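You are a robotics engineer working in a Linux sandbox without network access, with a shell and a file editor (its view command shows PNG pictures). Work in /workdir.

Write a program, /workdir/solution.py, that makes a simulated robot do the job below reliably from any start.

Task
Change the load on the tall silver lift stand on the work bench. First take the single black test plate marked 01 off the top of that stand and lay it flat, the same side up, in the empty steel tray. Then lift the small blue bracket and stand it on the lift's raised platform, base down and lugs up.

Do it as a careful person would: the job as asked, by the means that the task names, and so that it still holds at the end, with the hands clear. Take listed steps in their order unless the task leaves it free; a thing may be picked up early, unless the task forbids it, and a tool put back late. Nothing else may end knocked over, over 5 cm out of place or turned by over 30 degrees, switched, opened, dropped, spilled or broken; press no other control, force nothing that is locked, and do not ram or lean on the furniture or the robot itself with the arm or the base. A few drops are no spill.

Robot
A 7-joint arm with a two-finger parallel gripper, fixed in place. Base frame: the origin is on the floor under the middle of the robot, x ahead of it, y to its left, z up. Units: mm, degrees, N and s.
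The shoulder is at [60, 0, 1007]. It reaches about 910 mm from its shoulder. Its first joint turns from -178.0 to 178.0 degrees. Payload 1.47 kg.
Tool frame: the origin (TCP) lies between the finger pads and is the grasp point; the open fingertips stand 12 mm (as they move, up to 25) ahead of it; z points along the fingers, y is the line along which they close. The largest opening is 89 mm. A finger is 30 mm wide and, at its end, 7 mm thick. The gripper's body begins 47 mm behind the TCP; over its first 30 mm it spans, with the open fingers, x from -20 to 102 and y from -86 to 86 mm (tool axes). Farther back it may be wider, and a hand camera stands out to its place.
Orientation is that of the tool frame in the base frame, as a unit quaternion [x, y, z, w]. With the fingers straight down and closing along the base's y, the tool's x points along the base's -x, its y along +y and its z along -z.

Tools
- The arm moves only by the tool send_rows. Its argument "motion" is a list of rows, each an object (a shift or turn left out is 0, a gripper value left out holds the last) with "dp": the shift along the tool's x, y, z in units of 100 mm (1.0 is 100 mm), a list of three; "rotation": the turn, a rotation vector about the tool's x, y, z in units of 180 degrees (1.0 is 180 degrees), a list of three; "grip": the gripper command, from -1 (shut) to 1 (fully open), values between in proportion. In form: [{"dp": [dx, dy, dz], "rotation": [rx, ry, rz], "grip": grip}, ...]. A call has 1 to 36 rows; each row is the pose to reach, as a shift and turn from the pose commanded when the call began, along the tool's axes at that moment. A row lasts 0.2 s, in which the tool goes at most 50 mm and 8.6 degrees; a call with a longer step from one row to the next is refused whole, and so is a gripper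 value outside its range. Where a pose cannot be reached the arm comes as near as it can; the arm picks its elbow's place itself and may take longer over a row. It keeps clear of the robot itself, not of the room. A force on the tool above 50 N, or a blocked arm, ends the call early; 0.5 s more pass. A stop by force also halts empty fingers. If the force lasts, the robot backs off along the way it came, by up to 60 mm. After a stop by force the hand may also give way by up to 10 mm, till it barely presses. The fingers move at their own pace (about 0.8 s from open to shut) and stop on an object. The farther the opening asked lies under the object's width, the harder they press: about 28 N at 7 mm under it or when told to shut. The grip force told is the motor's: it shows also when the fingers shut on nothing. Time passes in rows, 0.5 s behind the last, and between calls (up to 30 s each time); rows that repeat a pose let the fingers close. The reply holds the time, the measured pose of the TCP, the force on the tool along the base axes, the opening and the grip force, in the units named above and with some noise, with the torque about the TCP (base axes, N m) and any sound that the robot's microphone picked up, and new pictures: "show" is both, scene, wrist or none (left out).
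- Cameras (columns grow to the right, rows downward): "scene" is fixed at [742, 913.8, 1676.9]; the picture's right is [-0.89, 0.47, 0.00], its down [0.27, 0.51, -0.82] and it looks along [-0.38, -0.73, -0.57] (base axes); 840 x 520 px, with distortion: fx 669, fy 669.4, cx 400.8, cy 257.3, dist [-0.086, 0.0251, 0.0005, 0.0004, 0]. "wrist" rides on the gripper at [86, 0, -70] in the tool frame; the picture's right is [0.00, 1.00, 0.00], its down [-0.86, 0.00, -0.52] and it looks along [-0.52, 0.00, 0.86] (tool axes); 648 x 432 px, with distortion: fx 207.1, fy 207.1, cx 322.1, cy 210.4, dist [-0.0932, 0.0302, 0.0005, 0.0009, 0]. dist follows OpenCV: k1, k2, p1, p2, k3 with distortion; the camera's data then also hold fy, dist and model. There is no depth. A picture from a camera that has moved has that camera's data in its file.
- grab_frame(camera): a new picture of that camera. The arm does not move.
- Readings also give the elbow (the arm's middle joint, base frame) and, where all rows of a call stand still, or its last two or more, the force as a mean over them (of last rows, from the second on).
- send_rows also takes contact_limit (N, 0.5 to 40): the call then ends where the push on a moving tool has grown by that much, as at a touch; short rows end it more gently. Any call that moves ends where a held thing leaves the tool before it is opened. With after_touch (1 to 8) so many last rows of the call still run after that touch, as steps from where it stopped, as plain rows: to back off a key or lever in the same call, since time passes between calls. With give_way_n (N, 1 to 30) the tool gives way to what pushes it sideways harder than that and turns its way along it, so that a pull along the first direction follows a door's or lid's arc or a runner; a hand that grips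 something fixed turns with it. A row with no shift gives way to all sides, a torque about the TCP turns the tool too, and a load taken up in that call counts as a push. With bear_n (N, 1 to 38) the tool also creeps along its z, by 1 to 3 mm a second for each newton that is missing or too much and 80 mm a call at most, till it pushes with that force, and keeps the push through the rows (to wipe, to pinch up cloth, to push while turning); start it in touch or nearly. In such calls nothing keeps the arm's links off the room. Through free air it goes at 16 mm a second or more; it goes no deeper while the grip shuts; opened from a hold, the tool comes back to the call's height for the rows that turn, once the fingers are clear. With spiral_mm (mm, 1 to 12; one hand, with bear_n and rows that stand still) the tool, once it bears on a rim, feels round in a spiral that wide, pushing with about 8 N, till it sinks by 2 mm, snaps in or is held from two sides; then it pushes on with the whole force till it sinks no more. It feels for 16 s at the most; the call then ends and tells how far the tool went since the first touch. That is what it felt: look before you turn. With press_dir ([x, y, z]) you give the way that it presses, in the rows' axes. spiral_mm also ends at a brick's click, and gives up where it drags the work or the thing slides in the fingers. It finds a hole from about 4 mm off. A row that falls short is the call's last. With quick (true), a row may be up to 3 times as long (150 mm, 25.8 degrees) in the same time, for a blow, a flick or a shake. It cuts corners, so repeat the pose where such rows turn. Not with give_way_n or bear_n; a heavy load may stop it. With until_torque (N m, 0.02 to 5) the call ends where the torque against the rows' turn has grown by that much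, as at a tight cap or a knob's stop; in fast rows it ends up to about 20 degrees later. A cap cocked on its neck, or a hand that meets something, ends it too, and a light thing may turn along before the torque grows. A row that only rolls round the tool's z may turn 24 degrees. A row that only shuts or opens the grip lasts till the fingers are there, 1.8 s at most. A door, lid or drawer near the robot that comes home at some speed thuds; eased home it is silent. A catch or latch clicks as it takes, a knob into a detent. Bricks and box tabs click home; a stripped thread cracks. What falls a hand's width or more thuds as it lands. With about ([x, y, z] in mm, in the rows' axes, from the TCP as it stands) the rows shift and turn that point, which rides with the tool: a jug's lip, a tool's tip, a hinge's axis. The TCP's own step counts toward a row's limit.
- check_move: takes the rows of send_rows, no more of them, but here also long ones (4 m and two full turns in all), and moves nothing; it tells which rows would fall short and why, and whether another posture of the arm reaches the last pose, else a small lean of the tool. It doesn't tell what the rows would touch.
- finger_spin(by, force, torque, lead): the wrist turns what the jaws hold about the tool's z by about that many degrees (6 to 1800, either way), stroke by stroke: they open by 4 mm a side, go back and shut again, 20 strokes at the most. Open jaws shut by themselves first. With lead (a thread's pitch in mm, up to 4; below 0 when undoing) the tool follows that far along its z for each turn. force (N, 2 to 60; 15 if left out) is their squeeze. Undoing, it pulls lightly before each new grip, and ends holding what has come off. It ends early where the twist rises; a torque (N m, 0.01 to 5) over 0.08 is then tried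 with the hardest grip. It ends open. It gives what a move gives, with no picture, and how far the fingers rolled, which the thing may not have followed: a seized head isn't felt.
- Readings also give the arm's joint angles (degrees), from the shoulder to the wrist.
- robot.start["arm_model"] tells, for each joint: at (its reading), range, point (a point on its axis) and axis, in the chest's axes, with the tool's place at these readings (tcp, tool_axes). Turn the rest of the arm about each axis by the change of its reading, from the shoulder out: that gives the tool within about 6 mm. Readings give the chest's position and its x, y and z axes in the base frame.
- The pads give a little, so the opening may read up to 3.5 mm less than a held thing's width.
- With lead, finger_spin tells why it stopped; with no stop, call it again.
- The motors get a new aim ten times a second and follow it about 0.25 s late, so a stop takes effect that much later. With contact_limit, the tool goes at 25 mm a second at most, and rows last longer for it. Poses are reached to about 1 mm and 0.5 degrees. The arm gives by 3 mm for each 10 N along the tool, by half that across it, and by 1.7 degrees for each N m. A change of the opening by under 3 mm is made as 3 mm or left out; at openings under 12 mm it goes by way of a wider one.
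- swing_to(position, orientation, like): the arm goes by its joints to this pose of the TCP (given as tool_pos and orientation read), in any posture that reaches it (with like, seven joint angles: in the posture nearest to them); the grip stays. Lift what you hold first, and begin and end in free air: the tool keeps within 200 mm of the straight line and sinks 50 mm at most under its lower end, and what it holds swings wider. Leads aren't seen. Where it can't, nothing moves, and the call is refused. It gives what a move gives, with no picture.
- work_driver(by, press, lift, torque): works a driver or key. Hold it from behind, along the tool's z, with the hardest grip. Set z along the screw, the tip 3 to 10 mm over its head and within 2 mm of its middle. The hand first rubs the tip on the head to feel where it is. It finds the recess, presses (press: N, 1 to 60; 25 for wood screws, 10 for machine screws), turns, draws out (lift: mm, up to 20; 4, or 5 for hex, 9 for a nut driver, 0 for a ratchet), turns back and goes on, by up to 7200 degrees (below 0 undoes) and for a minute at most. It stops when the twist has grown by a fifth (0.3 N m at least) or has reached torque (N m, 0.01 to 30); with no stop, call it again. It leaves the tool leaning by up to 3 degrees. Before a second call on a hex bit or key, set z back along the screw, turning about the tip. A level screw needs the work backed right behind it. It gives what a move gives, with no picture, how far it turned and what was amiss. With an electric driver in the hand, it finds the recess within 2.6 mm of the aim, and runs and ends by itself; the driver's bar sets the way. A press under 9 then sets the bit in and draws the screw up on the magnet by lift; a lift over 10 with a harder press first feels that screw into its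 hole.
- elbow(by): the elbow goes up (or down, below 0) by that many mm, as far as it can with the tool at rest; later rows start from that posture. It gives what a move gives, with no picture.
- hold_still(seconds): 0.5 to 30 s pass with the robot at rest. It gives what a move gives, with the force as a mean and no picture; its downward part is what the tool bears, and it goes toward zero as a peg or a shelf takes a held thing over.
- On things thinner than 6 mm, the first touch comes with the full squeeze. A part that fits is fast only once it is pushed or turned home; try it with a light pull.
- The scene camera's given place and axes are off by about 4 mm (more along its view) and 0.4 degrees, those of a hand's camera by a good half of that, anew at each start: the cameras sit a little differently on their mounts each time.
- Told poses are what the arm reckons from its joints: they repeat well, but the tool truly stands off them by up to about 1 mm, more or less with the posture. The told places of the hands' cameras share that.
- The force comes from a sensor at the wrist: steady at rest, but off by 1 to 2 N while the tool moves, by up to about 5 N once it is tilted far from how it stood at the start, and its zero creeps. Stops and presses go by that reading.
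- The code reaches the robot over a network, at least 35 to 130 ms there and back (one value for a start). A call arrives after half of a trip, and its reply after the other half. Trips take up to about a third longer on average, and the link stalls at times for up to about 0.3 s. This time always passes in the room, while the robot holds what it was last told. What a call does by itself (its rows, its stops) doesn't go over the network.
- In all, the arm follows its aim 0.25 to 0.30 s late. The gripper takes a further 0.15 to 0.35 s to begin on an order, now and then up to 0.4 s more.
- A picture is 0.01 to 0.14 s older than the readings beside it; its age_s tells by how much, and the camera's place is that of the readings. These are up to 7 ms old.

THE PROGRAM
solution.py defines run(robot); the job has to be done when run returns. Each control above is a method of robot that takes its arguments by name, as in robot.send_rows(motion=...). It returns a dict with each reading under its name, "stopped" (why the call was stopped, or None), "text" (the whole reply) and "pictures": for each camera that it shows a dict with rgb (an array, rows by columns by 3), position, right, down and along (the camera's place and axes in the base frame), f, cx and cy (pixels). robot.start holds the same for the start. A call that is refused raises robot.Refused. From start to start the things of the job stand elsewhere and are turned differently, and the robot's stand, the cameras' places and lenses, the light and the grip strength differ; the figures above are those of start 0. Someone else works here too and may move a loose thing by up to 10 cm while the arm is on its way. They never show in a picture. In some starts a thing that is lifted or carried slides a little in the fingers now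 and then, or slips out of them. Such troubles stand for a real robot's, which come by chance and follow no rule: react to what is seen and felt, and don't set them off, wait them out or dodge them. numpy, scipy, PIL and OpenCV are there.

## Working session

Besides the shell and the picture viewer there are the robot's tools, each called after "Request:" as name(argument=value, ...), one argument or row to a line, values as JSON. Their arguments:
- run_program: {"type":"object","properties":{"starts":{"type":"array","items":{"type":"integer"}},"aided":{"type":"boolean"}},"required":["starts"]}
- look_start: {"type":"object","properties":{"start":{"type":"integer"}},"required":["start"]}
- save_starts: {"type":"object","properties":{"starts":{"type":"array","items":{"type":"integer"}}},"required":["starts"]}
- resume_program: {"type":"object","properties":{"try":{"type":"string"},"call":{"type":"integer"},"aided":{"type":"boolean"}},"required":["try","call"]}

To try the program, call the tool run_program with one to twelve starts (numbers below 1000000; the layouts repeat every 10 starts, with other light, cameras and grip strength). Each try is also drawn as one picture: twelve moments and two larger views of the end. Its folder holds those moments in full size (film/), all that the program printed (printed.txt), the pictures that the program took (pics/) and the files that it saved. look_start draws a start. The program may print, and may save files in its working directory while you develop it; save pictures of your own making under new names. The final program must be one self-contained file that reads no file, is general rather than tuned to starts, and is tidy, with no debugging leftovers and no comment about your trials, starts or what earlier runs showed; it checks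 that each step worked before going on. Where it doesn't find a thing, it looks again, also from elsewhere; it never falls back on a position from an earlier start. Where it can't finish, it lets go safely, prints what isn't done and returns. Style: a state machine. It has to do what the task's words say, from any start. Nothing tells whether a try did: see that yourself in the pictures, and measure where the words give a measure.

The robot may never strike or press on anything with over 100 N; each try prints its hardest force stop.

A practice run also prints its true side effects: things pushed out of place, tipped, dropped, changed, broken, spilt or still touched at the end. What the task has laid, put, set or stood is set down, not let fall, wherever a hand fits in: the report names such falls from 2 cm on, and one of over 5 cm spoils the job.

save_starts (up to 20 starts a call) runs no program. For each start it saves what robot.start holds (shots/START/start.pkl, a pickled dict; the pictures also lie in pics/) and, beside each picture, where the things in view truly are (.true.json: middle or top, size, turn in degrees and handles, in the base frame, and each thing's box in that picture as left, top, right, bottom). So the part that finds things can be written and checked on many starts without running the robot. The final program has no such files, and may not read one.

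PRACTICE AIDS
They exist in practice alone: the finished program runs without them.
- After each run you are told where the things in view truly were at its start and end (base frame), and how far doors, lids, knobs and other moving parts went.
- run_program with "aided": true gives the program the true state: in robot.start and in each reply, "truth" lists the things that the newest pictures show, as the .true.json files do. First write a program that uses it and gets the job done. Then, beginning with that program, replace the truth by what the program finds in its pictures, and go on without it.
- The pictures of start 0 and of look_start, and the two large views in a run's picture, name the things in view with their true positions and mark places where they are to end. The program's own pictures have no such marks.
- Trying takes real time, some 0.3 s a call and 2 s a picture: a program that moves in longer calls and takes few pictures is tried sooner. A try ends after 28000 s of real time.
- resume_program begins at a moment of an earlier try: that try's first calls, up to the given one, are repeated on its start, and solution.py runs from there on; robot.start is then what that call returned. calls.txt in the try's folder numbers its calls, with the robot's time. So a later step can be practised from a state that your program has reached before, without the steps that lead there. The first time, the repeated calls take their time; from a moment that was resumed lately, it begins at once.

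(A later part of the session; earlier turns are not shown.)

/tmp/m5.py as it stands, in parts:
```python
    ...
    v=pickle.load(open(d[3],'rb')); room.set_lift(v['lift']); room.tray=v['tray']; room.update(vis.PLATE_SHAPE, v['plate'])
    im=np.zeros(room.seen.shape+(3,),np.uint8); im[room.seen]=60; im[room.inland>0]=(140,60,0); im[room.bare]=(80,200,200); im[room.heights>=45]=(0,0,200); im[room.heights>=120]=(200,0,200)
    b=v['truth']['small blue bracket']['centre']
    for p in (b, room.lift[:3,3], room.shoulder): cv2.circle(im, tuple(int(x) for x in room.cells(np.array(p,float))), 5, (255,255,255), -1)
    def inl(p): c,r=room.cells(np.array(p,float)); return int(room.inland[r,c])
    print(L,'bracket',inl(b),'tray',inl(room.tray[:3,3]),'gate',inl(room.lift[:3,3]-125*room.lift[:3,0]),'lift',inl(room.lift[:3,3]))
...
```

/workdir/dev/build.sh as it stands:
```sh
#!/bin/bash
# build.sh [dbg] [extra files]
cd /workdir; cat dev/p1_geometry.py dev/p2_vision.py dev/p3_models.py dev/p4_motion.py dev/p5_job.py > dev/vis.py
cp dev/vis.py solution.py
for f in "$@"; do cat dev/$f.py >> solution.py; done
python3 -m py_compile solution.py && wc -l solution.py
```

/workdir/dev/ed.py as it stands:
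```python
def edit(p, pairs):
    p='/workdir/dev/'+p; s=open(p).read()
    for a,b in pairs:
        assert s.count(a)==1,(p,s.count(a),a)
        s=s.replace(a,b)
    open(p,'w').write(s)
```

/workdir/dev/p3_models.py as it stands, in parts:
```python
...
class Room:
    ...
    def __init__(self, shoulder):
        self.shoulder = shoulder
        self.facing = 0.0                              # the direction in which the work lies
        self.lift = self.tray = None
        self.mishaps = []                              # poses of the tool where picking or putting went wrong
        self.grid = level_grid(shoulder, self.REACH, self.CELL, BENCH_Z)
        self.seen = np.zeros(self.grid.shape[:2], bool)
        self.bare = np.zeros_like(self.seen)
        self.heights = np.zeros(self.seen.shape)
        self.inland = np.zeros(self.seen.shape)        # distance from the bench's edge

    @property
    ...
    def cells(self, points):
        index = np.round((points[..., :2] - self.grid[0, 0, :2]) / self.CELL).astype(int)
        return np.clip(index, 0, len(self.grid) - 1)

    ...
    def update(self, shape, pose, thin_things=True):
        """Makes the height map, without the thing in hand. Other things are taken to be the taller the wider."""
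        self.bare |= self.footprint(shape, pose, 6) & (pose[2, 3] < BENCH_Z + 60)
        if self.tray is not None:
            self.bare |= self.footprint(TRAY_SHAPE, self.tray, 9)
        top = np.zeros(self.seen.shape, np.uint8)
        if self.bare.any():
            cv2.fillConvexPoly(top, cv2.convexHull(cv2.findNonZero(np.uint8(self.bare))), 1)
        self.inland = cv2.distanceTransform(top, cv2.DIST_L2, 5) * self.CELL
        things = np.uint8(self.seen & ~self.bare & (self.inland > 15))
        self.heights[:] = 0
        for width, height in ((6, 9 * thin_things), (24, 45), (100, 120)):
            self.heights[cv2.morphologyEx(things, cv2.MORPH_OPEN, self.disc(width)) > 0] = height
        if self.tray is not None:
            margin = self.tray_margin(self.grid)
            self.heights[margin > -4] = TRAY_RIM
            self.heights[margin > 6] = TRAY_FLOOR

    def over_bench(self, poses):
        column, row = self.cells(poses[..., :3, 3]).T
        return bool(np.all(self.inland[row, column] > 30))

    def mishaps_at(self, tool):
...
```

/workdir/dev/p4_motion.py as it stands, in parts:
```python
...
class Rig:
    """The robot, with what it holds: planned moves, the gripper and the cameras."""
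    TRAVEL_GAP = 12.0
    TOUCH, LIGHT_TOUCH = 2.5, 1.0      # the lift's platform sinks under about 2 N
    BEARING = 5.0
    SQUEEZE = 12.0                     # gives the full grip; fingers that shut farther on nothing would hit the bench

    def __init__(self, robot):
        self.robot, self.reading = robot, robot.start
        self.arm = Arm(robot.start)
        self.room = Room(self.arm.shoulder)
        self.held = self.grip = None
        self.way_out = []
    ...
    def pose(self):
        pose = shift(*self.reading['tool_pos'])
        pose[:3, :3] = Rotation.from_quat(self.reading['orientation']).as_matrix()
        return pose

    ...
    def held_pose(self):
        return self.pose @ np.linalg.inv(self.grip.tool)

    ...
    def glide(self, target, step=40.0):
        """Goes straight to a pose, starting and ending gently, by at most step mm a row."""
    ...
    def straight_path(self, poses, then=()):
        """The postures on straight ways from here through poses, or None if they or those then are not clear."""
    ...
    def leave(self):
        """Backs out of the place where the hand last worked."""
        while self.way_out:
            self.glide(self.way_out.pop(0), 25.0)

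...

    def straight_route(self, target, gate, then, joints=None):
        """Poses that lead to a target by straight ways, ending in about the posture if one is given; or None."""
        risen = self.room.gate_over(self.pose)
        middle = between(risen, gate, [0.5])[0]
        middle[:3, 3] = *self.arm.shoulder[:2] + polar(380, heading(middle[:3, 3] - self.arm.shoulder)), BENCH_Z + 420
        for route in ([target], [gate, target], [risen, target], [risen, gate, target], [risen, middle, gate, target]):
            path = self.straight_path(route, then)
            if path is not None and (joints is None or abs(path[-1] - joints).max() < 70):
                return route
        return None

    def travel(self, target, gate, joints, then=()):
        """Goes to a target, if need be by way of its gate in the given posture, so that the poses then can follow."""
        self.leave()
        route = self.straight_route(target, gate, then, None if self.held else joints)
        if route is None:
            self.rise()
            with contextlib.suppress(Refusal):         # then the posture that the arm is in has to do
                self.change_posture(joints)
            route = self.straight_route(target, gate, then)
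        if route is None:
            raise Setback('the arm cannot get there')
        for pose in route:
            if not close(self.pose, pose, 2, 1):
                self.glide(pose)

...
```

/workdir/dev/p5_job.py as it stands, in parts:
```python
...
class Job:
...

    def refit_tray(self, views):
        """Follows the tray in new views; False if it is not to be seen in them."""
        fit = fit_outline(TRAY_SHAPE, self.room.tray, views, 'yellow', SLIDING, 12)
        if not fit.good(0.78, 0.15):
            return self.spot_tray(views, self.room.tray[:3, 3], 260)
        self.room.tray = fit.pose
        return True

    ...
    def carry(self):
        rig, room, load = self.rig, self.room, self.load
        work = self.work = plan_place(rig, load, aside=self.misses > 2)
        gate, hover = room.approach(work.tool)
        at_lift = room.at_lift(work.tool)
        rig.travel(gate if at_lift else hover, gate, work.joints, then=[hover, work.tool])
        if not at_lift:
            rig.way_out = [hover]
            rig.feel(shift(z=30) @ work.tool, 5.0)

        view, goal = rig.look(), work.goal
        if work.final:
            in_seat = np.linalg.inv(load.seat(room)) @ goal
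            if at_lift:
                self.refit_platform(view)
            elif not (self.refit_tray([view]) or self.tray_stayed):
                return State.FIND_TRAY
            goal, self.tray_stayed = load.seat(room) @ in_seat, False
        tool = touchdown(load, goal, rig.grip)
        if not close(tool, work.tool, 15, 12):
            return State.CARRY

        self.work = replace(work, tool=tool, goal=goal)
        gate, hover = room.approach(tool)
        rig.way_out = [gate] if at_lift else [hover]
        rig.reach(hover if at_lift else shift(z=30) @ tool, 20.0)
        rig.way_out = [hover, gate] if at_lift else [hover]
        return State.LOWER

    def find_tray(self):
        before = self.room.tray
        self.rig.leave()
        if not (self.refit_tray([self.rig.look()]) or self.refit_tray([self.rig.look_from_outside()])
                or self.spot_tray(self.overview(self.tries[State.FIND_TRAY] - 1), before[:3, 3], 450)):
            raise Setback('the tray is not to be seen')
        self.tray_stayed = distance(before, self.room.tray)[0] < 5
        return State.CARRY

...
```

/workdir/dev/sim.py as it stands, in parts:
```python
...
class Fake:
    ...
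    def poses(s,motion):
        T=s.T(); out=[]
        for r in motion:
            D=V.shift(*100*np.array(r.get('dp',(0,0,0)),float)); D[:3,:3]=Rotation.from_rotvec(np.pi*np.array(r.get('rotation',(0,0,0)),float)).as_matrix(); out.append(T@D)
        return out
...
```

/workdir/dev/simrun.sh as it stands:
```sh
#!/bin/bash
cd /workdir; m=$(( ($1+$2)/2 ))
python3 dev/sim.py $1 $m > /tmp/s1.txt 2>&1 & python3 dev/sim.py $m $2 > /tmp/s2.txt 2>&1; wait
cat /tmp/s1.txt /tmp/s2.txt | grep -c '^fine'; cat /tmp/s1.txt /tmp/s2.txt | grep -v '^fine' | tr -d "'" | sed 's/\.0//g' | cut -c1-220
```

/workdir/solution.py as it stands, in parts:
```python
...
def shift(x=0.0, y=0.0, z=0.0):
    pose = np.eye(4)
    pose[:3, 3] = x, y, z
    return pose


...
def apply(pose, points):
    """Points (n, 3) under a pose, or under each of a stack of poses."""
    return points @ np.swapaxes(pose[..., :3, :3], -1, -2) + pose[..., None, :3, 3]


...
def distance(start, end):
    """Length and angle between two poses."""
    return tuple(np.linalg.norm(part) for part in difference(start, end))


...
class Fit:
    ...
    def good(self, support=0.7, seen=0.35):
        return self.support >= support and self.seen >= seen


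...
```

```bash
cd /workdir/dev && grep -n "inland\|over_bench" *.py | grep -v "^final\|^vis" ; python3 - <<'EOF'
from ed import edit
edit('p3_models.py', [
('''        self.inland = np.zeros(self.seen.shape)        # distance from the bench's edge
''', '''        self.edge = 0.0                                # how far the bench's front edge lies before the lift
'''),
('''        top = np.zeros(self.seen.shape, np.uint8)
        if self.bare.any():
            cv2.fillConvexPoly(top, cv2.convexHull(cv2.findNonZero(np.uint8(self.bare))), 1)
        self.inland = cv2.distanceTransform(top, cv2.DIST_L2, 5) * self.CELL
        things = np.uint8(self.seen & ~self.bare & (self.inland > 15))
''', '''        self.find_edge()
        things = np.uint8(self.seen & ~self.bare & (self.inland(self.grid) > 15))
'''),
('''    def over_bench(self, poses):
        column, row = self.cells(poses[..., :3, 3]).T
        return bool(np.all(self.inland[row, column] > 30))
''', '''    def find_edge(self):
        """Takes the front edge to be the line across the lift's front that best parts the bench from all else."""
        along, across = np.moveaxis(apply(np.linalg.inv(self.lift), self.grid)[..., :2], -1, 0)
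        counted = self.seen & (along < 0) & (abs(across) < 400)
        gains = np.bincount(np.int32(-along[counted]), np.where(self.bare[counted], 1, -1), 1)
        self.edge = np.cumsum(gains).argmax()

    def inland(self, points):
        """How far points lie behind the bench's front edge."""
        return (points - self.lift[:3, 3]) @ self.lift[:3, 0] + self.edge

    def over_bench(self, poses):
        return bool(np.all(self.inland(poses[..., :3, 3]) > 30))
''')])
edit('p4_motion.py', [
('''    TRAVEL_GAP = 12.0
''', '''    TRAVEL_GAP = 12.0
    EDGE_GAP = 200.0                   # a load is raised only this far from the bench's edge
'''),
('''    def straight_route(self''', '''    def go_inland(self):
        """Carries the load in from the bench's edge at the height that it has, as far as the way is clear."""
        for way in np.arange(self.EDGE_GAP - self.room.inland(self.held_pose[:3, 3]), 20, -40):
            inward = shift(*way * self.room.lift[:3, 0]) @ self.pose
            if self.straight_path([inward]) is not None:
                return self.glide(inward, 25.0)

    def straight_route(self'''),
('''        self.leave()
        route = self.straight_route(target, gate, then, None if self.held else joints)
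''', '''        self.leave()
        if self.held and target[2, 3] > self.pose[2, 3] + 100:
            self.go_inland()
        route = self.straight_route(target, gate, then, None if self.held else joints)
''')])
edit('p5_job.py', [
('''    def refit_tray(self, views):''', '''    def refit_tray(self, views, support=0.78):'''),
('''        if not fit.good(0.78, 0.15):''', '''        if not fit.good(support, 0.15):'''),
('''            elif not (self.refit_tray([view]) or self.tray_stayed):
''', '''            elif self.tray_stayed:
                self.refit_tray([view], support=0.6)
            elif not self.refit_tray([view]):
'''),
('''distance(before, self.room.tray)[0] < 5''', '''distance(before, self.room.tray)[0] < 12''')])
EOF
./build.sh; cd ..; awk 'length>120' solution.py; cp dev/final_v3.py solution.py
sed -i 's/im\[room.inland>0\]/im[room.inland(room.grid)>0]/; s/c,r=room.cells(np.array(p,float)); return int(room.inland\[r,c\])/return int(room.inland(np.array(p,float)))/' /tmp/m5.py; python3 /tmp/m5.py 2;  python3 /tmp/m5.py 8
```

```text
p3_models.py:113:        self.inland = np.zeros(self.seen.shape)        # distance from the bench's edge
p3_models.py:178:        self.inland = cv2.distanceTransform(top, cv2.DIST_L2, 5) * self.CELL
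p3_models.py:179:        things = np.uint8(self.seen & ~self.bare & (self.inland > 15))
p3_models.py:188:    def over_bench(self, poses):
p3_models.py:190:        return bool(np.all(self.inland[row, column] > 30))
p4_motion.py:253:        path = min(paths, key=lambda path: bool(self.held) and not self.room.over_bench(self.arm.forward(path)[0]))
p5_job.py:372:        if not self.room.over_bench(rig.held_pose):
sim.py:26:            s.off+=not room.over_bench(W[s.held])
sim.py:108:            if room.clearance(pts,0)>-0.5 and room.over_bench(P):
1677 solution.py
0 bracket 103 tray 167 gate 335 lift 460
1 bracket 99 tray 140 gate 332 lift 457
2 bracket 123 tray 234 gate 340 lift 465
3 bracket 175 tray 283 gate 332 lift 457
4 bracket 105 tray 335 gate 338 lift 463
5 bracket 144 tray 229 gate 331 lift 456
6 bracket 105 tray 163 gate 326 lift 451
7 bracket 60 tray 167 gate 332 lift 457
8 bracket 92 tray 125 gate 335 lift 460
9 bracket 40 tray 247 gate 328 lift 453
0 bracket 103 tray 167 gate 335 lift 460
1 bracket 99 tray 140 gate 332 lift 457
2 bracket 125 tray 236 gate 342 lift 467
3 bracket 175 tray 283 gate 332 lift 457
4 bracket 105 tray 335 gate 338 lift 463
5 bracket 146 tray 231 gate 333 lift 458
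6 bracket 104 tray 162 gate 325 lift 450
7 bracket 62 tray 169 gate 334 lift 459
8 bracket 91 tray 124 gate 334 lift 459
9 bracket 42 tray 249 gate 330 lift 455
```

View /tmp/maps.png

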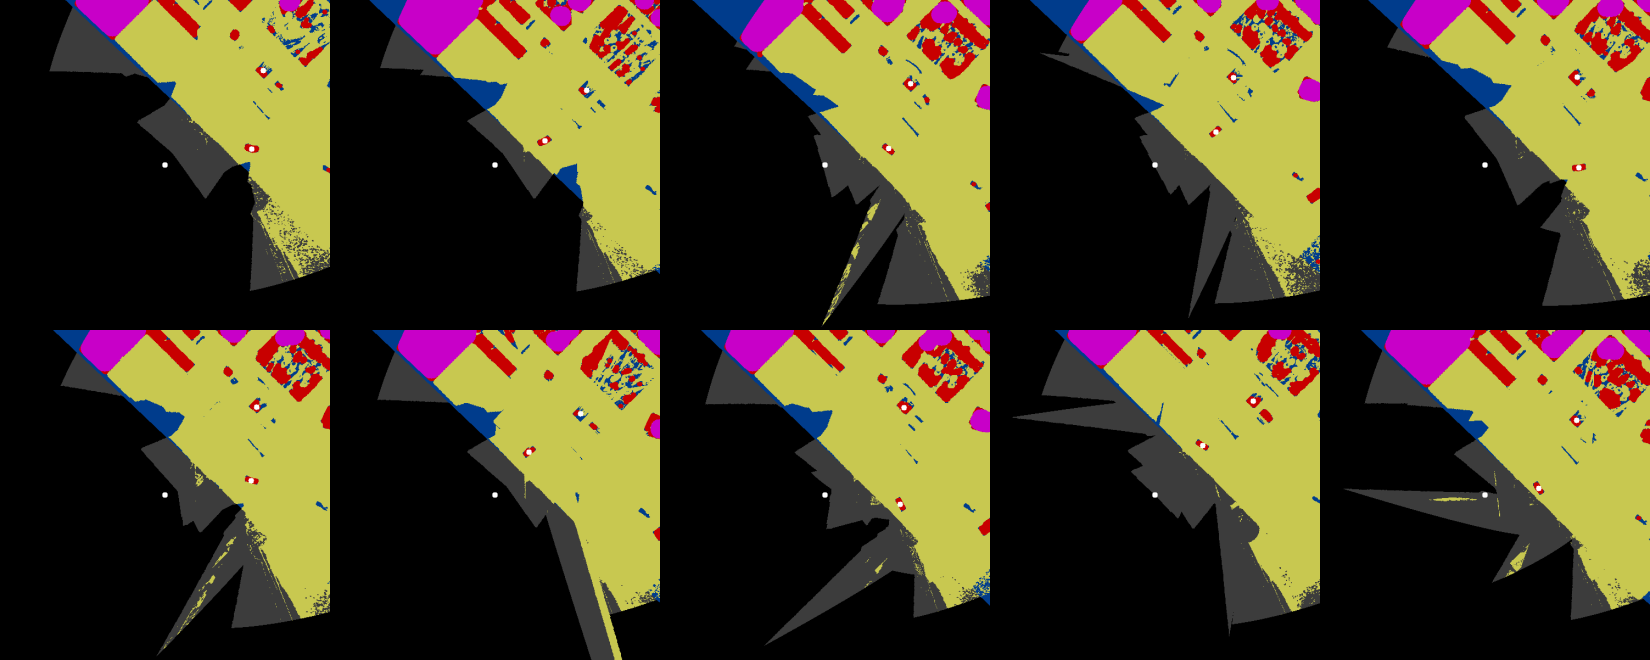

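```bash
cd /workdir && sed -n 95,125p dev/sim.py | cut -c1-220; timeout 560 dev/simrun.sh 0 60; dev/build.sh dbg
```

```text
            log.append(f'{state.name}: {e}'); state=job.after_setback(state,e)
            if verbose: print(log[-1],np.round(f.T()[:3,3]),np.round(f.J))
    return dict(ok=not job.to_do,picks=job.tries[V.State.PICK],t=round(f.t),cpu=round(time.process_time()-t0,1),swings=f.swings,off=f.off,worst=f.worst,log=sorted(set(log)))
def case(seed):
    r=np.random.default_rng(seed); L=int(r.choice(list(RUNS))); name=['plate','bracket'][seed%2]; info={}
    def pose(room):
        for _ in range(200):
            kind=r.choice(['lift','tray','any'],p=[.4,.15,.45])
            p=(room.lift@np.r_[r.uniform(-200,60),r.uniform(-180,180),0,1] if kind=='lift' else room.tray@np.r_[r.uniform(-70,70),r.uniform(-35,35),0,1] if kind=='tray'
               else np.r_[room.shoulder[:2]+V.polar(r.uniform(230,620),room.facing+r.uniform(-55,45)),0,1])[:3]*(1,1,0)+(0,0,900)
            lie=[np.eye(4),V.turn('x',180)][r.integers(2)] if name=='plate' else V.BRACKET_LIES[r.integers(3)][0]
            P=V.shift(*p[:2])@V.resting(SH[name],V.turn('z',r.uniform(0,360))@lie,room.level_at(p))
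            pts=V.apply(P,np.vstack(SH[name]+[V.filled(SH[name][0],6)]))
            if room.clearance(pts,0)>-0.5 and room.over_bench(P):
                q=np.linalg.inv(room.lift)@P
                info.update(kind=str(kind),rel=np.round(q[:2,3]).tolist(),yaw=round(V.heading(q[:3,0])),slope=round(V.slope(P)),r=round(np.linalg.norm((P[:3,3]-room.shoulder)[:2]))); return P
    return L,name,pose,info
if __name__=='__main__':
    if sys.argv[1]=='plain':
        for L in RUNS: print(L,scenario(L),flush=True)
    elif sys.argv[1]=='one':
        L,name,pose,info=case(int(sys.argv[2])); print(scenario(L,name,pose,True),info)
    else:
        for seed in range(int(sys.argv[1]),int(sys.argv[2])):
            L,name,pose,info=case(seed); res=scenario(L,name,pose)
            bad=not res['ok'] or res['log'] or res['worst'][0]<-7 or res['off'] or res['picks']>2
            print('BAD' if bad else 'fine',seed,L,name,*info.values(),*res.values(),flush=True)
53
BAD 3 8 bracket tray [-318, 235] 174 134 466 True 3 121 8.6 0 0 (1, hand, PICK, [213, 446, 940]) []
BAD 11 1 bracket lift [-69, 56] -128 134 572 True 3 129 10.2 3 0 (0.9, hand, LOWER, [492, 84, 925]) []
BAD 14 1 plate lift [-17, 130] -176 180 624 True 2 89 6.4 5 0 (0.5, hand, LOWER, [214, 302, 919]) [CARRY: there is no clear way there]
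BAD 17 7 bracket lift [-58, -49] -150 134 587 False 1 10 2.1 2 0 (39.6, hand, INSPECT, [508, 314, 998]) [GAVE UP, PICK: there is no way to grip the blue bracket]
BAD 19 6 bracket any [-110, -1] 103 134 534 True 3 128 10.8 3 0 (0.9, hand, LOWER, [488, 95, 925]) []
BAD 20 9 plate lift [10, 113] 72 180 650 False 1 12 3.3 3 0 (30.5, hand, INSPECT, [427, 424, 970]) [GAVE UP, PICK: there is no way to grip the test plate]
BAD 56 4 plate lift [55, 81] 149 180 747 False 1 23 3.5 11 0 (18.1, arm, INSPECT, [510, 404, 1003]) [GAVE UP, PICK: there is no way to grip the test plate]
1748 solution.py
```

Request:
run_program(
  starts=[134,139,207,208,206,203,201,200,202,205],
  aided=true,
)

```text
start 134: the program ran to its end; ended at 122 s after 72 calls; force stops 0; side effects: none; picture: runs/049_start134/film.png
truly, at the start (base frame, mm): black test plate middle [561.0, 478.0, 1216.0], turned -43.0 degrees; parts tray top [406.0, 450.0, 903.0], turned 123.0 degrees; small blue bracket middle [573.0, -15.0, 919.0], turned 7.0 degrees; lift platen top top [561.0, 478.0, 1213.0], turned -45.0 degrees
truly, at the end (base frame, mm): black test plate middle [405.0, 450.0, 906.0], turned -57.0 degrees; parts tray top [406.0, 450.0, 903.0], turned 123.0 degrees; small blue bracket middle [562.0, 479.0, 1232.0], turned 45.0 degrees; lift platen top top [561.0, 478.0, 1213.0], turned -45.0 degrees; lift platen middle [561.0, 478.0, 1181.0], slid to 99.8 (shut 0.0, open 100.0)
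truly, parts that move: lift platen slides from 0 (shut) to 100 (open) mm: 100 at the start, 99.8 to 100 on the way, 99.8 at the end; air start button slides from 0 (shut) to 3 (open) mm: -0 at the start, -0 to -0 on the way, -0 at the end; air vent button slides from 0 (shut) to 3 (open) mm: -0 at the start, -0 to -0 on the way, -0 at the end; lift lever turns from -25 (shut) to 25 (open) degrees: 25 at the start, 25 to 25 on the way, 25 at the end

start 139: the program crashed; ended at 47 s after 28 calls; force stops 0; side effects: plate is still touched; picture: runs/049_start139/film.png
truly, at the start (base frame, mm): black test plate middle [561.0, 408.0, 1216.0], turned -43.0 degrees; parts tray top [312.0, 359.0, 903.0], turned -125.0 degrees; small blue bracket middle [354.0, 35.0, 919.0], turned -57.0 degrees; lift platen top top [561.0, 408.0, 1213.0], turned -45.0 degrees
truly, at the end (base frame, mm): black test plate middle [315.0, 354.0, 950.0], turned -36.0 degrees; parts tray top [312.0, 359.0, 903.0], turned -125.0 degrees; small blue bracket middle [354.0, 35.0, 919.0], turned -57.0 degrees; lift platen top top [561.0, 408.0, 1213.0], turned -45.0 degrees; steel parts tray middle [312.0, 359.0, 911.0], turned -125.0 degrees; hose offcut middle [195.0, 533.0, 905.0], turned -45.0 degrees; spacer block middle [407.0, 562.0, 912.0], turned -57.0 degrees; spanner middle [518.0, 220.0, 904.0], turned -48.0 degrees; spacer block middle [375.0, 622.0, 912.0], turned -37.0 degrees; air start button middle [611.0, 331.0, 938.0], slid to -0.0 (shut 0.0, open 3.0); air vent button middle [639.0, 303.0, 938.0], slid to -0.0 (shut 0.0, open 3.0); lift platen middle [561.0, 408.0, 1181.0], slid to 100.0 (shut 0.0, open 100.0); hex key middle [624.0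, 100.0, 902.0], turned -42.0 degrees
truly, parts that move: lift platen slides from 0 (shut) to 100 (open) mm: 100 at the start, 100 to 100 on the way, 100 at the end; air start button slides from 0 (shut) to 3 (open) mm: -0 at the start, -0 to -0 on the way, -0 at the end; air vent button slides from 0 (shut) to 3 (open) mm: -0 at the start, -0 to -0 on the way, -0 at the end; lift lever turns from -25 (shut) to 25 (open) degrees: 25 at the start, 25 to 25 on the way, 25 at the end; pusher slides from 0 (shut) to 112 (open) mm: 0 at the start, 0 to 0 on the way, 0 at the end
                                                                                                                                                                                                                                                                                                                                                                                                                                                                                                                                                                                                                                                                                                                                                                                                                                                                                                                                                                                                                                                                                                                                                                                                                                                                                                                                                                                                                                                                                                                                                                                                                                                                                                                                                                                                                                                    
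Traceback (most recent call last):
  File "solution.py", line 1747, in run
    try: job.run()
         ~~~~~~~^^
  File "solution.py", line 1348, in run
    state = getattr(self, state.name.lower())()
  File "solution.py", line 1719, in new
    try: return old(self, *a)
                ~~~^^^^^^^^^^
  File "solution.py", line 1579, in carry
    self.refit_tray([view], support=0.6)
    ~~~~~~~~~~~~~~~^^^^^^^^^^^^^^^^^^^^^
TypeError: _wrap.<locals>.new() got an unexpected keyword argument 'support'

start 207: the program ran to its end; ended at 323 s after 201 calls; force stops 0; side effects: none; picture: runs/049_start207/film.png
truly, at the start (base frame, mm): black test plate middle [491.0, 478.0, 1216.0], turned -43.0 degrees; parts tray top [290.0, 266.0, 903.0], turned 53.0 degrees; small blue bracket middle [472.0, -52.0, 919.0], turned -61.0 degrees; lift platen top top [491.0, 478.0, 1213.0], turned -45.0 degrees; lift platen middle [491.0, 478.0, 1181.0], slid to 100.0 (shut 0.0, open 100.0)
truly, at the end (base frame, mm): black test plate middle [290.0, 267.0, 906.0], turned -37.0 degrees; parts tray top [290.0, 266.0, 903.0], turned 53.0 degrees; small blue bracket middle [492.0, 478.0, 1232.0], turned 46.0 degrees; lift platen top top [491.0, 478.0, 1213.0], turned -45.0 degrees; lift platen middle [491.0, 478.0, 1181.0], slid to 99.7 (shut 0.0, open 100.0)
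truly, parts that move: lift platen slides from 0 (shut) to 100 (open) mm: 100 at the start, 99.7 to 100 on the way, 99.7 at the end; air start button slides from 0 (shut) to 3 (open) mm: -0 at the start, -0 to -0 on the way, -0 at the end; air vent button slides from 0 (shut) to 3 (open) mm: -0 at the start, -0 to -0 on the way, -0 at the end; lift lever turns from -25 (shut) to 25 (open) degrees: 25 at the start, 25 to 25 on the way, 25 at the end

start 208: the program ran to its end; ended at 118 s after 69 calls; force stops 0; side effects: none; picture: runs/049_start208/film.png
truly, at the start (base frame, mm): black test plate middle [597.0, 514.0, 1216.0], turned -43.0 degrees; parts tray top [204.0, 421.0, 903.0], turned 170.0 degrees; small blue bracket middle [321.0, 270.0, 919.0], turned -34.0 degrees; lift platen top top [597.0, 514.0, 1213.0], turned -45.0 degrees; lift platen middle [597.0, 514.0, 1181.0], slid to 100.0 (shut 0.0, open 100.0)
truly, at the end (base frame, mm): black test plate middle [205.0, 420.0, 906.0], turned -10.0 degrees; parts tray top [204.0, 421.0, 903.0], turned 170.0 degrees; small blue bracket middle [596.0, 514.0, 1232.0], turned -135.0 degrees; lift platen top top [597.0, 514.0, 1213.0], turned -45.0 degrees; lift platen middle [597.0, 514.0, 1181.0], slid to 99.6 (shut 0.0, open 100.0)
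truly, parts that move: lift platen slides from 0 (shut) to 100 (open) mm: 100 at the start, 99.6 to 100 on the way, 99.6 at the end; air vent button slides from 0 (shut) to 3 (open) mm: -0 at the start, -0 to -0 on the way, -0 at the end; air start button slides from 0 (shut) to 3 (open) mm: -0 at the start, -0 to -0 on the way, -0 at the end; lift lever turns from -25 (shut) to 25 (open) degrees: 25 at the start, 25 to 25 on the way, 25 at the end; pusher slides from 0 (shut) to 112 (open) mm: 0 at the start, 0 to 0 on the way, 0 at the end

start 206: the program ran to its end; ended at 271 s after 174 calls; force stops 0; side effects: none; picture: runs/049_start206/film.png
truly, at the start (base frame, mm): black test plate middle [526.0, 443.0, 1216.0], turned -43.0 degrees; parts tray top [175.0, 377.0, 903.0], turned 137.0 degrees; small blue bracket middle [245.0, 234.0, 919.0], turned -140.0 degrees; lift platen top top [526.0, 443.0, 1213.0], turned -45.0 degrees
truly, at the end (base frame, mm): black test plate middle [174.0, 378.0, 906.0], turned -42.0 degrees; parts tray top [174.0, 377.0, 903.0], turned 137.0 degrees; small blue bracket middle [525.0, 443.0, 1232.0], turned -135.0 degrees; lift platen top top [526.0, 443.0, 1213.0], turned -45.0 degrees; lift platen middle [526.0, 443.0, 1181.0], slid to 99.9 (shut 0.0, open 100.0)
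truly, parts that move: lift platen slides from 0 (shut) to 100 (open) mm: 100 at the start, 99.9 to 100 on the way, 99.9 at the end; air start button slides from 0 (shut) to 3 (open) mm: -0 at the start, -0 to -0 on the way, -0 at the end; air vent button slides from 0 (shut) to 3 (open) mm: -0 at the start, -0 to -0 on the way, -0 at the end; lift lever turns from -25 (shut) to 25 (open) degrees: 25 at the start, 25 to 25 on the way, 25 at the end; pusher slides from 0 (shut) to 112 (open) mm: 0 at the start, 0 to 0 on the way, 0 at the end

start 203: the program ran to its end; ended at 123 s after 76 calls; force stops 0; side effects: none; picture: runs/049_start203/film.png
truly, at the start (base frame, mm): black test plate middle [491.0, 478.0, 1216.0], turned -43.0 degrees; parts tray top [254.0, 459.0, 903.0], turned 58.0 degrees; small blue bracket middle [394.0, 180.0, 919.0], turned 42.0 degrees; lift platen top top [491.0, 478.0, 1213.0], turned -45.0 degrees
truly, at the end (base frame, mm): black test plate middle [255.0, 458.0, 906.0], turned 57.0 degrees; parts tray top [254.0, 459.0, 903.0], turned 58.0 degrees; small blue bracket middle [491.0, 479.0, 1232.0], turned 45.0 degrees; lift platen top top [491.0, 478.0, 1213.0], turned -45.0 degrees; lift platen middle [491.0, 478.0, 1181.0], slid to 99.6 (shut 0.0, open 100.0)
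truly, parts that move: lift platen slides from 0 (shut) to 100 (open) mm: 100 at the start, 99.6 to 100 on the way, 99.6 at the end; air start button slides from 0 (shut) to 3 (open) mm: -0 at the start, -0 to -0 on the way, -0 at the end; air vent button slides from 0 (shut) to 3 (open) mm: -0 at the start, -0 to -0 on the way, -0 at the end; lift lever turns from -25 (shut) to 25 (open) degrees: 25 at the start, 25 to 25 on the way, 25 at the end; pusher slides from 0 (shut) to 112 (open) mm: 0 at the start, 0 to 0 on the way, 0 at the end

start 201: the program ran to its end; ended at 163 s after 97 calls; force stops 0; side effects: none; picture: runs/049_start201/film.png
truly, at the start (base frame, mm): black test plate middle [561.0, 407.0, 1216.0], turned -43.0 degrees; parts tray top [214.0, 302.0, 903.0], turned 30.0 degrees; small blue bracket middle [332.0, 133.0, 919.0], turned 26.0 degrees; lift platen top top [561.0, 407.0, 1213.0], turned -45.0 degrees; lift platen middle [561.0, 407.0, 1181.0], slid to 100.0 (shut 0.0, open 100.0); steel parts tray middle [214.0, 302.0, 911.0], turned 30.0 degrees
truly, at the end (base frame, mm): black test plate middle [214.0, 302.0, 906.0], turned 30.0 degrees; parts tray top [214.0, 302.0, 903.0], turned 30.0 degrees; small blue bracket middle [561.0, 408.0, 1232.0], turned 45.0 degrees; lift platen top top [561.0, 407.0, 1213.0], turned -45.0 degrees; lift platen middle [561.0, 407.0, 1181.0], slid to 99.8 (shut 0.0, open 100.0)
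truly, parts that move: lift platen slides from 0 (shut) to 100 (open) mm: 100 at the start, 99.8 to 100 on the way, 99.8 at the end; air start button slides from 0 (shut) to 3 (open) mm: -0 at the start, -0 to -0 on the way, -0 at the end; air vent button slides from 0 (shut) to 3 (open) mm: -0 at the start, -0 to -0 on the way, -0 at the end; lift lever turns from -25 (shut) to 25 (open) degrees: 25 at the start, 25 to 25 on the way, 25 at the end

start 200: the program ran to its end; ended at 147 s after 88 calls; force stops 0; side effects: none; picture: runs/049_start200/film.png
truly, at the start (base frame, mm): black test plate middle [597.0, 514.0, 1216.0], turned -43.0 degrees; parts tray top [333.0, 363.0, 903.0], turned -64.0 degrees; small blue bracket middle [533.0, 88.0, 919.0], turned 169.0 degrees; lift platen top top [597.0, 514.0, 1213.0], turned -45.0 degrees
truly, at the end (base frame, mm): black test plate middle [334.0, 362.0, 906.0], turned 26.0 degrees; parts tray top [333.0, 363.0, 903.0], turned -64.0 degrees; small blue bracket middle [596.0, 514.0, 1232.0], turned -135.0 degrees; lift platen top top [597.0, 514.0, 1213.0], turned -45.0 degrees; lift platen middle [597.0, 514.0, 1181.0], slid to 99.7 (shut 0.0, open 100.0)
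truly, parts that move: lift platen slides from 0 (shut) to 100 (open) mm: 100 at the start, 99.7 to 100 on the way, 99.7 at the end; air start button slides from 0 (shut) to 3 (open) mm: -0 at the start, -0 to -0 on the way, -0 at the end; air vent button slides from 0 (shut) to 3 (open) mm: -0 at the start, -0 to -0 on the way, -0 at the end; lift lever turns from -25 (shut) to 25 (open) degrees: 25 at the start, 25 to 25 on the way, 25 at the end

start 202: the program ran to its end; ended at 188 s after 117 calls; force stops 0; side effects: none; picture: runs/049_start202/film.png
truly, at the start (base frame, mm): black test plate middle [526.0, 443.0, 1216.0], turned -43.0 degrees; parts tray top [327.0, 314.0, 903.0], turned 141.0 degrees; small blue bracket middle [407.0, 91.0, 919.0], turned 141.0 degrees; lift platen top top [526.0, 443.0, 1213.0], turned -45.0 degrees
truly, at the end (base frame, mm): black test plate middle [326.0, 314.0, 906.0], turned -39.0 degrees; parts tray top [326.0, 314.0, 903.0], turned 141.0 degrees; small blue bracket middle [527.0, 444.0, 1232.0], turned -135.0 degrees; lift platen top top [526.0, 443.0, 1213.0], turned -45.0 degrees; lift platen middle [526.0, 443.0, 1181.0], slid to 99.7 (shut 0.0, open 100.0)
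truly, parts that move: lift platen slides from 0 (shut) to 100 (open) mm: 100 at the start, 99.7 to 100 on the way, 99.7 at the end; air start button slides from 0 (shut) to 3 (open) mm: -0 at the start, -0 to -0 on the way, -0 at the end; air vent button slides from 0 (shut) to 3 (open) mm: -0 at the start, -0 to -0 on the way, -0 at the end; lift lever turns from -25 (shut) to 25 (open) degrees: 25 at the start, 25 to 25 on the way, 25 at the end

start 205: the program ran to its end; ended at 141 s after 86 calls; force stops 0; side effects: none; picture: runs/049_start205/film.png
truly, at the start (base frame, mm): black test plate middle [561.0, 478.0, 1216.0], turned -43.0 degrees; parts tray top [330.0, 381.0, 903.0], turned -133.0 degrees; small blue bracket middle [532.0, 77.0, 919.0], turned -17.0 degrees; lift platen top top [561.0, 478.0, 1213.0], turned -45.0 degrees
truly, at the end (base frame, mm): black test plate middle [329.0, 381.0, 906.0], turned -43.0 degrees; parts tray top [330.0, 381.0, 903.0], turned -133.0 degrees; small blue bracket middle [561.0, 478.0, 1232.0], turned 45.0 degrees; lift platen top top [561.0, 478.0, 1213.0], turned -45.0 degrees; lift platen middle [561.0, 478.0, 1181.0], slid to 99.8 (shut 0.0, open 100.0)
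truly, parts that move: lift platen slides from 0 (shut) to 100 (open) mm: 100 at the start, 99.8 to 100 on the way, 99.8 at the end; air start button slides from 0 (shut) to 3 (open) mm: -0 at the start, -0 to -0 on the way, -0 at the end; air vent button slides from 0 (shut) to 3 (open) mm: -0 at the start, -0 to -0 on the way, -0 at the end; lift lever turns from -25 (shut) to 25 (open) degrees: 25 at the start, 25 to 25 on the way, 25 at the end
```

```bash
cd /workdir && cat dev/build.sh && ls dev && cat dev/dbg.py | head -80
```

```text
#!/bin/bash
# build.sh [dbg] [extra files]
cd /workdir; cat dev/p1_geometry.py dev/p2_vision.py dev/p3_models.py dev/p4_motion.py dev/p5_job.py > dev/vis.py
cp dev/vis.py solution.py
for f in "$@"; do cat dev/$f.py >> solution.py; done
python3 -m py_compile solution.py && wc -l solution.py
base.py
build.sh
cam.py
dbg.py
e1.py
e2.py
e3.py
e4.py
e5.py
ed.py
endcheck.py
final_v1.py
final_v2.py
final_v3.py
kin.py
log.sh
mkresume.py
mont.py
old
p1_geometry.py
p2_vision.py
p3_models.py
p4_motion.py
p5_job.py
pv.py
sim.py
simrun.sh
strip.py
sum.sh
t_case.py
t_fuzz.py
t_hold.py
t_lift.py
t_neg.py
t_onlift.py
t_plate.py
t_plate2.py
t_rec.py
t_rec2.py
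t_rim.py
t_rim2.py
t_shape.py
util.py
vis.py
vis_old.py
x_drop.py
x_reseat.py
x_resume.py
x_survey.py
x_swing.py
x_tray.py


# ================================================================ DEV ONLY
import time as _time, traceback as _tb
np.set_printoptions(precision=1, suppress=True, linewidth=170)
TRUTH = {}; LAST = {'n': 0, 'state': []}
import pickle as _pk
def _platen():
    return (TRUTH.get('lift platen') or {}).get('now')
_look = Rig.look
def _new_look(rig):
    g0 = rig.grip; v = _look(rig); LAST['n'] += 1; job = LAST['job']
    print(f"    view {LAST['n']:03d}", '' if not rig.held else f"held {_desc(rig.held_pose)} change {np.round(difference(g0.tool, rig.grip.tool), 1).tolist()}" + _tr('black test plate' if rig.held is job.plate else 'small blue bracket'))
    _pk.dump(dict(pic=LAST['pic'], tool=rig.pose, opening=rig.opening, held=rig.held and rig.held.name, held_pose=rig.held and rig.held_pose, grip0=g0 and g0.tool,
                  offsets=list(rig.offsets), truth=dict(TRUTH), state=list(LAST['state']), lift=rig.room.lift, tray=rig.room.tray,
                  plate=job.plate.pose, bracket=job.bracket.pose), open(f"v_{LAST['n']:03d}.pkl", 'wb'))
    return v
Rig.look = _new_look
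class _Spy:
    def __init__(s, robot):
        s.r = robot; s.start = robot.start; s.Refused = robot.Refused; s.note(robot.start)
    def note(s, rep):
        for t in rep.get('truth') or []: TRUTH[t['name']] = t
        return rep
    def __getattr__(s, name):
        def f(**k):
            try: rep = s.note(getattr(s.r, name)(**k))
            except s.Refused as e: print('    REFUSED', name, e); raise
            if name == 'check_move':
                if 'every row' not in rep['text']: print('    check:', rep['text'][:150])
            elif name == 'grab_frame': LAST['pic'] = rep['pictures'][k['camera']]; LAST['camera'] = k['camera']
            else: print(f"    {name[:5]} n={len(k.get('motion', []))} t={rep['time_s']} p={rep['tool_pos']} F={rep['wrist_force']} w={rep['opening']} g={rep.get('gripper_force')} J={np.round(rep['joint angles']).astype(int).tolist()} L={_platen()} {(rep['stopped'] or '')[:50]}")
            return rep
        return f
def _desc(T): return f"{T[:3,3]} yaw {heading(T[:3,0]):.1f} slope {slope(T):.1f}"
def _tr(n):
    t = TRUTH.get(n); return '' if not t else f" TRUE {t.get('centre', t.get('top'))} {t.get('yaw')} tilt {t.get('tilt')} {t.get('foot_top_z')}"
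def _wrap(name):
    old = getattr(Job, name)
    def new(self, *a):
        t0 = _time.process_time(); name.startswith('refit') or print(f'>> {name}'); LAST['state'].append(name)
        try: return old(self, *a)
        finally:
            LAST['state'].pop()
            l = self.to_do[0] if self.to_do else self.bracket
            if name in ('check', 'inspect') and l is self.bracket and l.pose is None: l = self.plate
            if l.pose is not None and name not in ('refit_tray', 'refit_platform'): print(f'<< {name} cpu {_time.process_time()-t0:.1f} {l.name} {_desc(l.pose)}' + _tr('black test plate' if l is self.plate else 'small blue bracket'))
            if name in ('survey', 'refit_platform', 'refit_tray', 'find_tray') and self.room.tray is not None and self.room.lift is not None: print('   tray', _desc(self.room.tray), _tr('parts tray'), 'lift', _desc(self.room.lift))
    setattr(Job, name, new)
for _n in 'survey search inspect pick slide carry lower check review give_up find_tray refit_load refit_platform refit_tray'.split(): _wrap(_n)
_pp = plan_pick
def plan_pick(rig, load):
    w = _pp(rig, load); z = w.tool[:3, 2]
    print(f'   PLAN pick az {heading(w.tool[:3,0]+z):.0f} tilt {np.degrees(np.arctan2(w.tool[2,0], -z[2])):.0f} width {w.grip.width} at {w.grip.tool[:3,3]} cost {w.cost:.2f} J {w.joints.round()}'); return w
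_pl = plan_place
def plan_place(rig, load, aside):
    w = _pl(rig, load, aside); f = w.final; z = w.tool[:3, 2]
    print(f'   PLAN place final {f} {w.tool[:3,3]} az {heading(w.tool[:3,0]+z):.0f} tilt {np.degrees(np.arctan2(w.tool[2,0], -z[2])):.0f} cost {w.cost:.2f} J {w.joints.round()}'); return w
_fo = fit_outline
def fit_outline(shape, pose, views, cue, freedom, reach=8.0):
    import sys
    f = _fo(shape, pose, views, cue, freedom, reach); who = sys._getframe(1).f_code.co_name
    if who not in ('mount_offset', '<listcomp>', 'match_bracket', 'find_rectangle'): print(f'      fit {who} {cue} support {f.support:.2f} seen {f.seen:.2f} moved {np.round(distance(pose, f.pose), 1)}')
    return f
_mb = match_bracket
def match_bracket(views, spot, z):
    r = _mb(views, spot, z); print(f'      match_bracket {r[0]:.2f} {_desc(r[1])}'); return r
def run(robot):
    job = LAST['job'] = Job(_Spy(robot))
    try: job.run()
    finally: print('\n' * 60, 'END', {k.name: v for k, v in job.tries.items() if v}, 'todo', [l.name for l in job.to_do], ' ' * 3000)
```

```bash
cd /workdir && for s in 207 206 202 201; do echo "=== $s"; tail -n 40 runs/049_start$s/printed.txt | cut -c1-200; done
```

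```text
=== 207







































 END {'SURVEY': 1, 'SEARCH': 1, 'INSPECT': 9, 'PICK': 7, 'CARRY': 3, 'LOWER': 4, 'CHECK': 2, 'REVIEW': 1} todo []                                                                                       
=== 206







































 END {'SURVEY': 1, 'INSPECT': 5, 'PICK': 5, 'CARRY': 4, 'LOWER': 5, 'CHECK': 2, 'REVIEW': 1} todo []                                                                                                    
=== 202







































 END {'SURVEY': 1, 'INSPECT': 4, 'PICK': 4, 'CARRY': 3, 'LOWER': 3, 'CHECK': 2, 'REVIEW': 1} todo []                                                                                                    
=== 201







































 END {'SURVEY': 1, 'INSPECT': 3, 'PICK': 3, 'CARRY': 3, 'LOWER': 2, 'CHECK': 2, 'REVIEW': 1} todo []                                                                                                    
```

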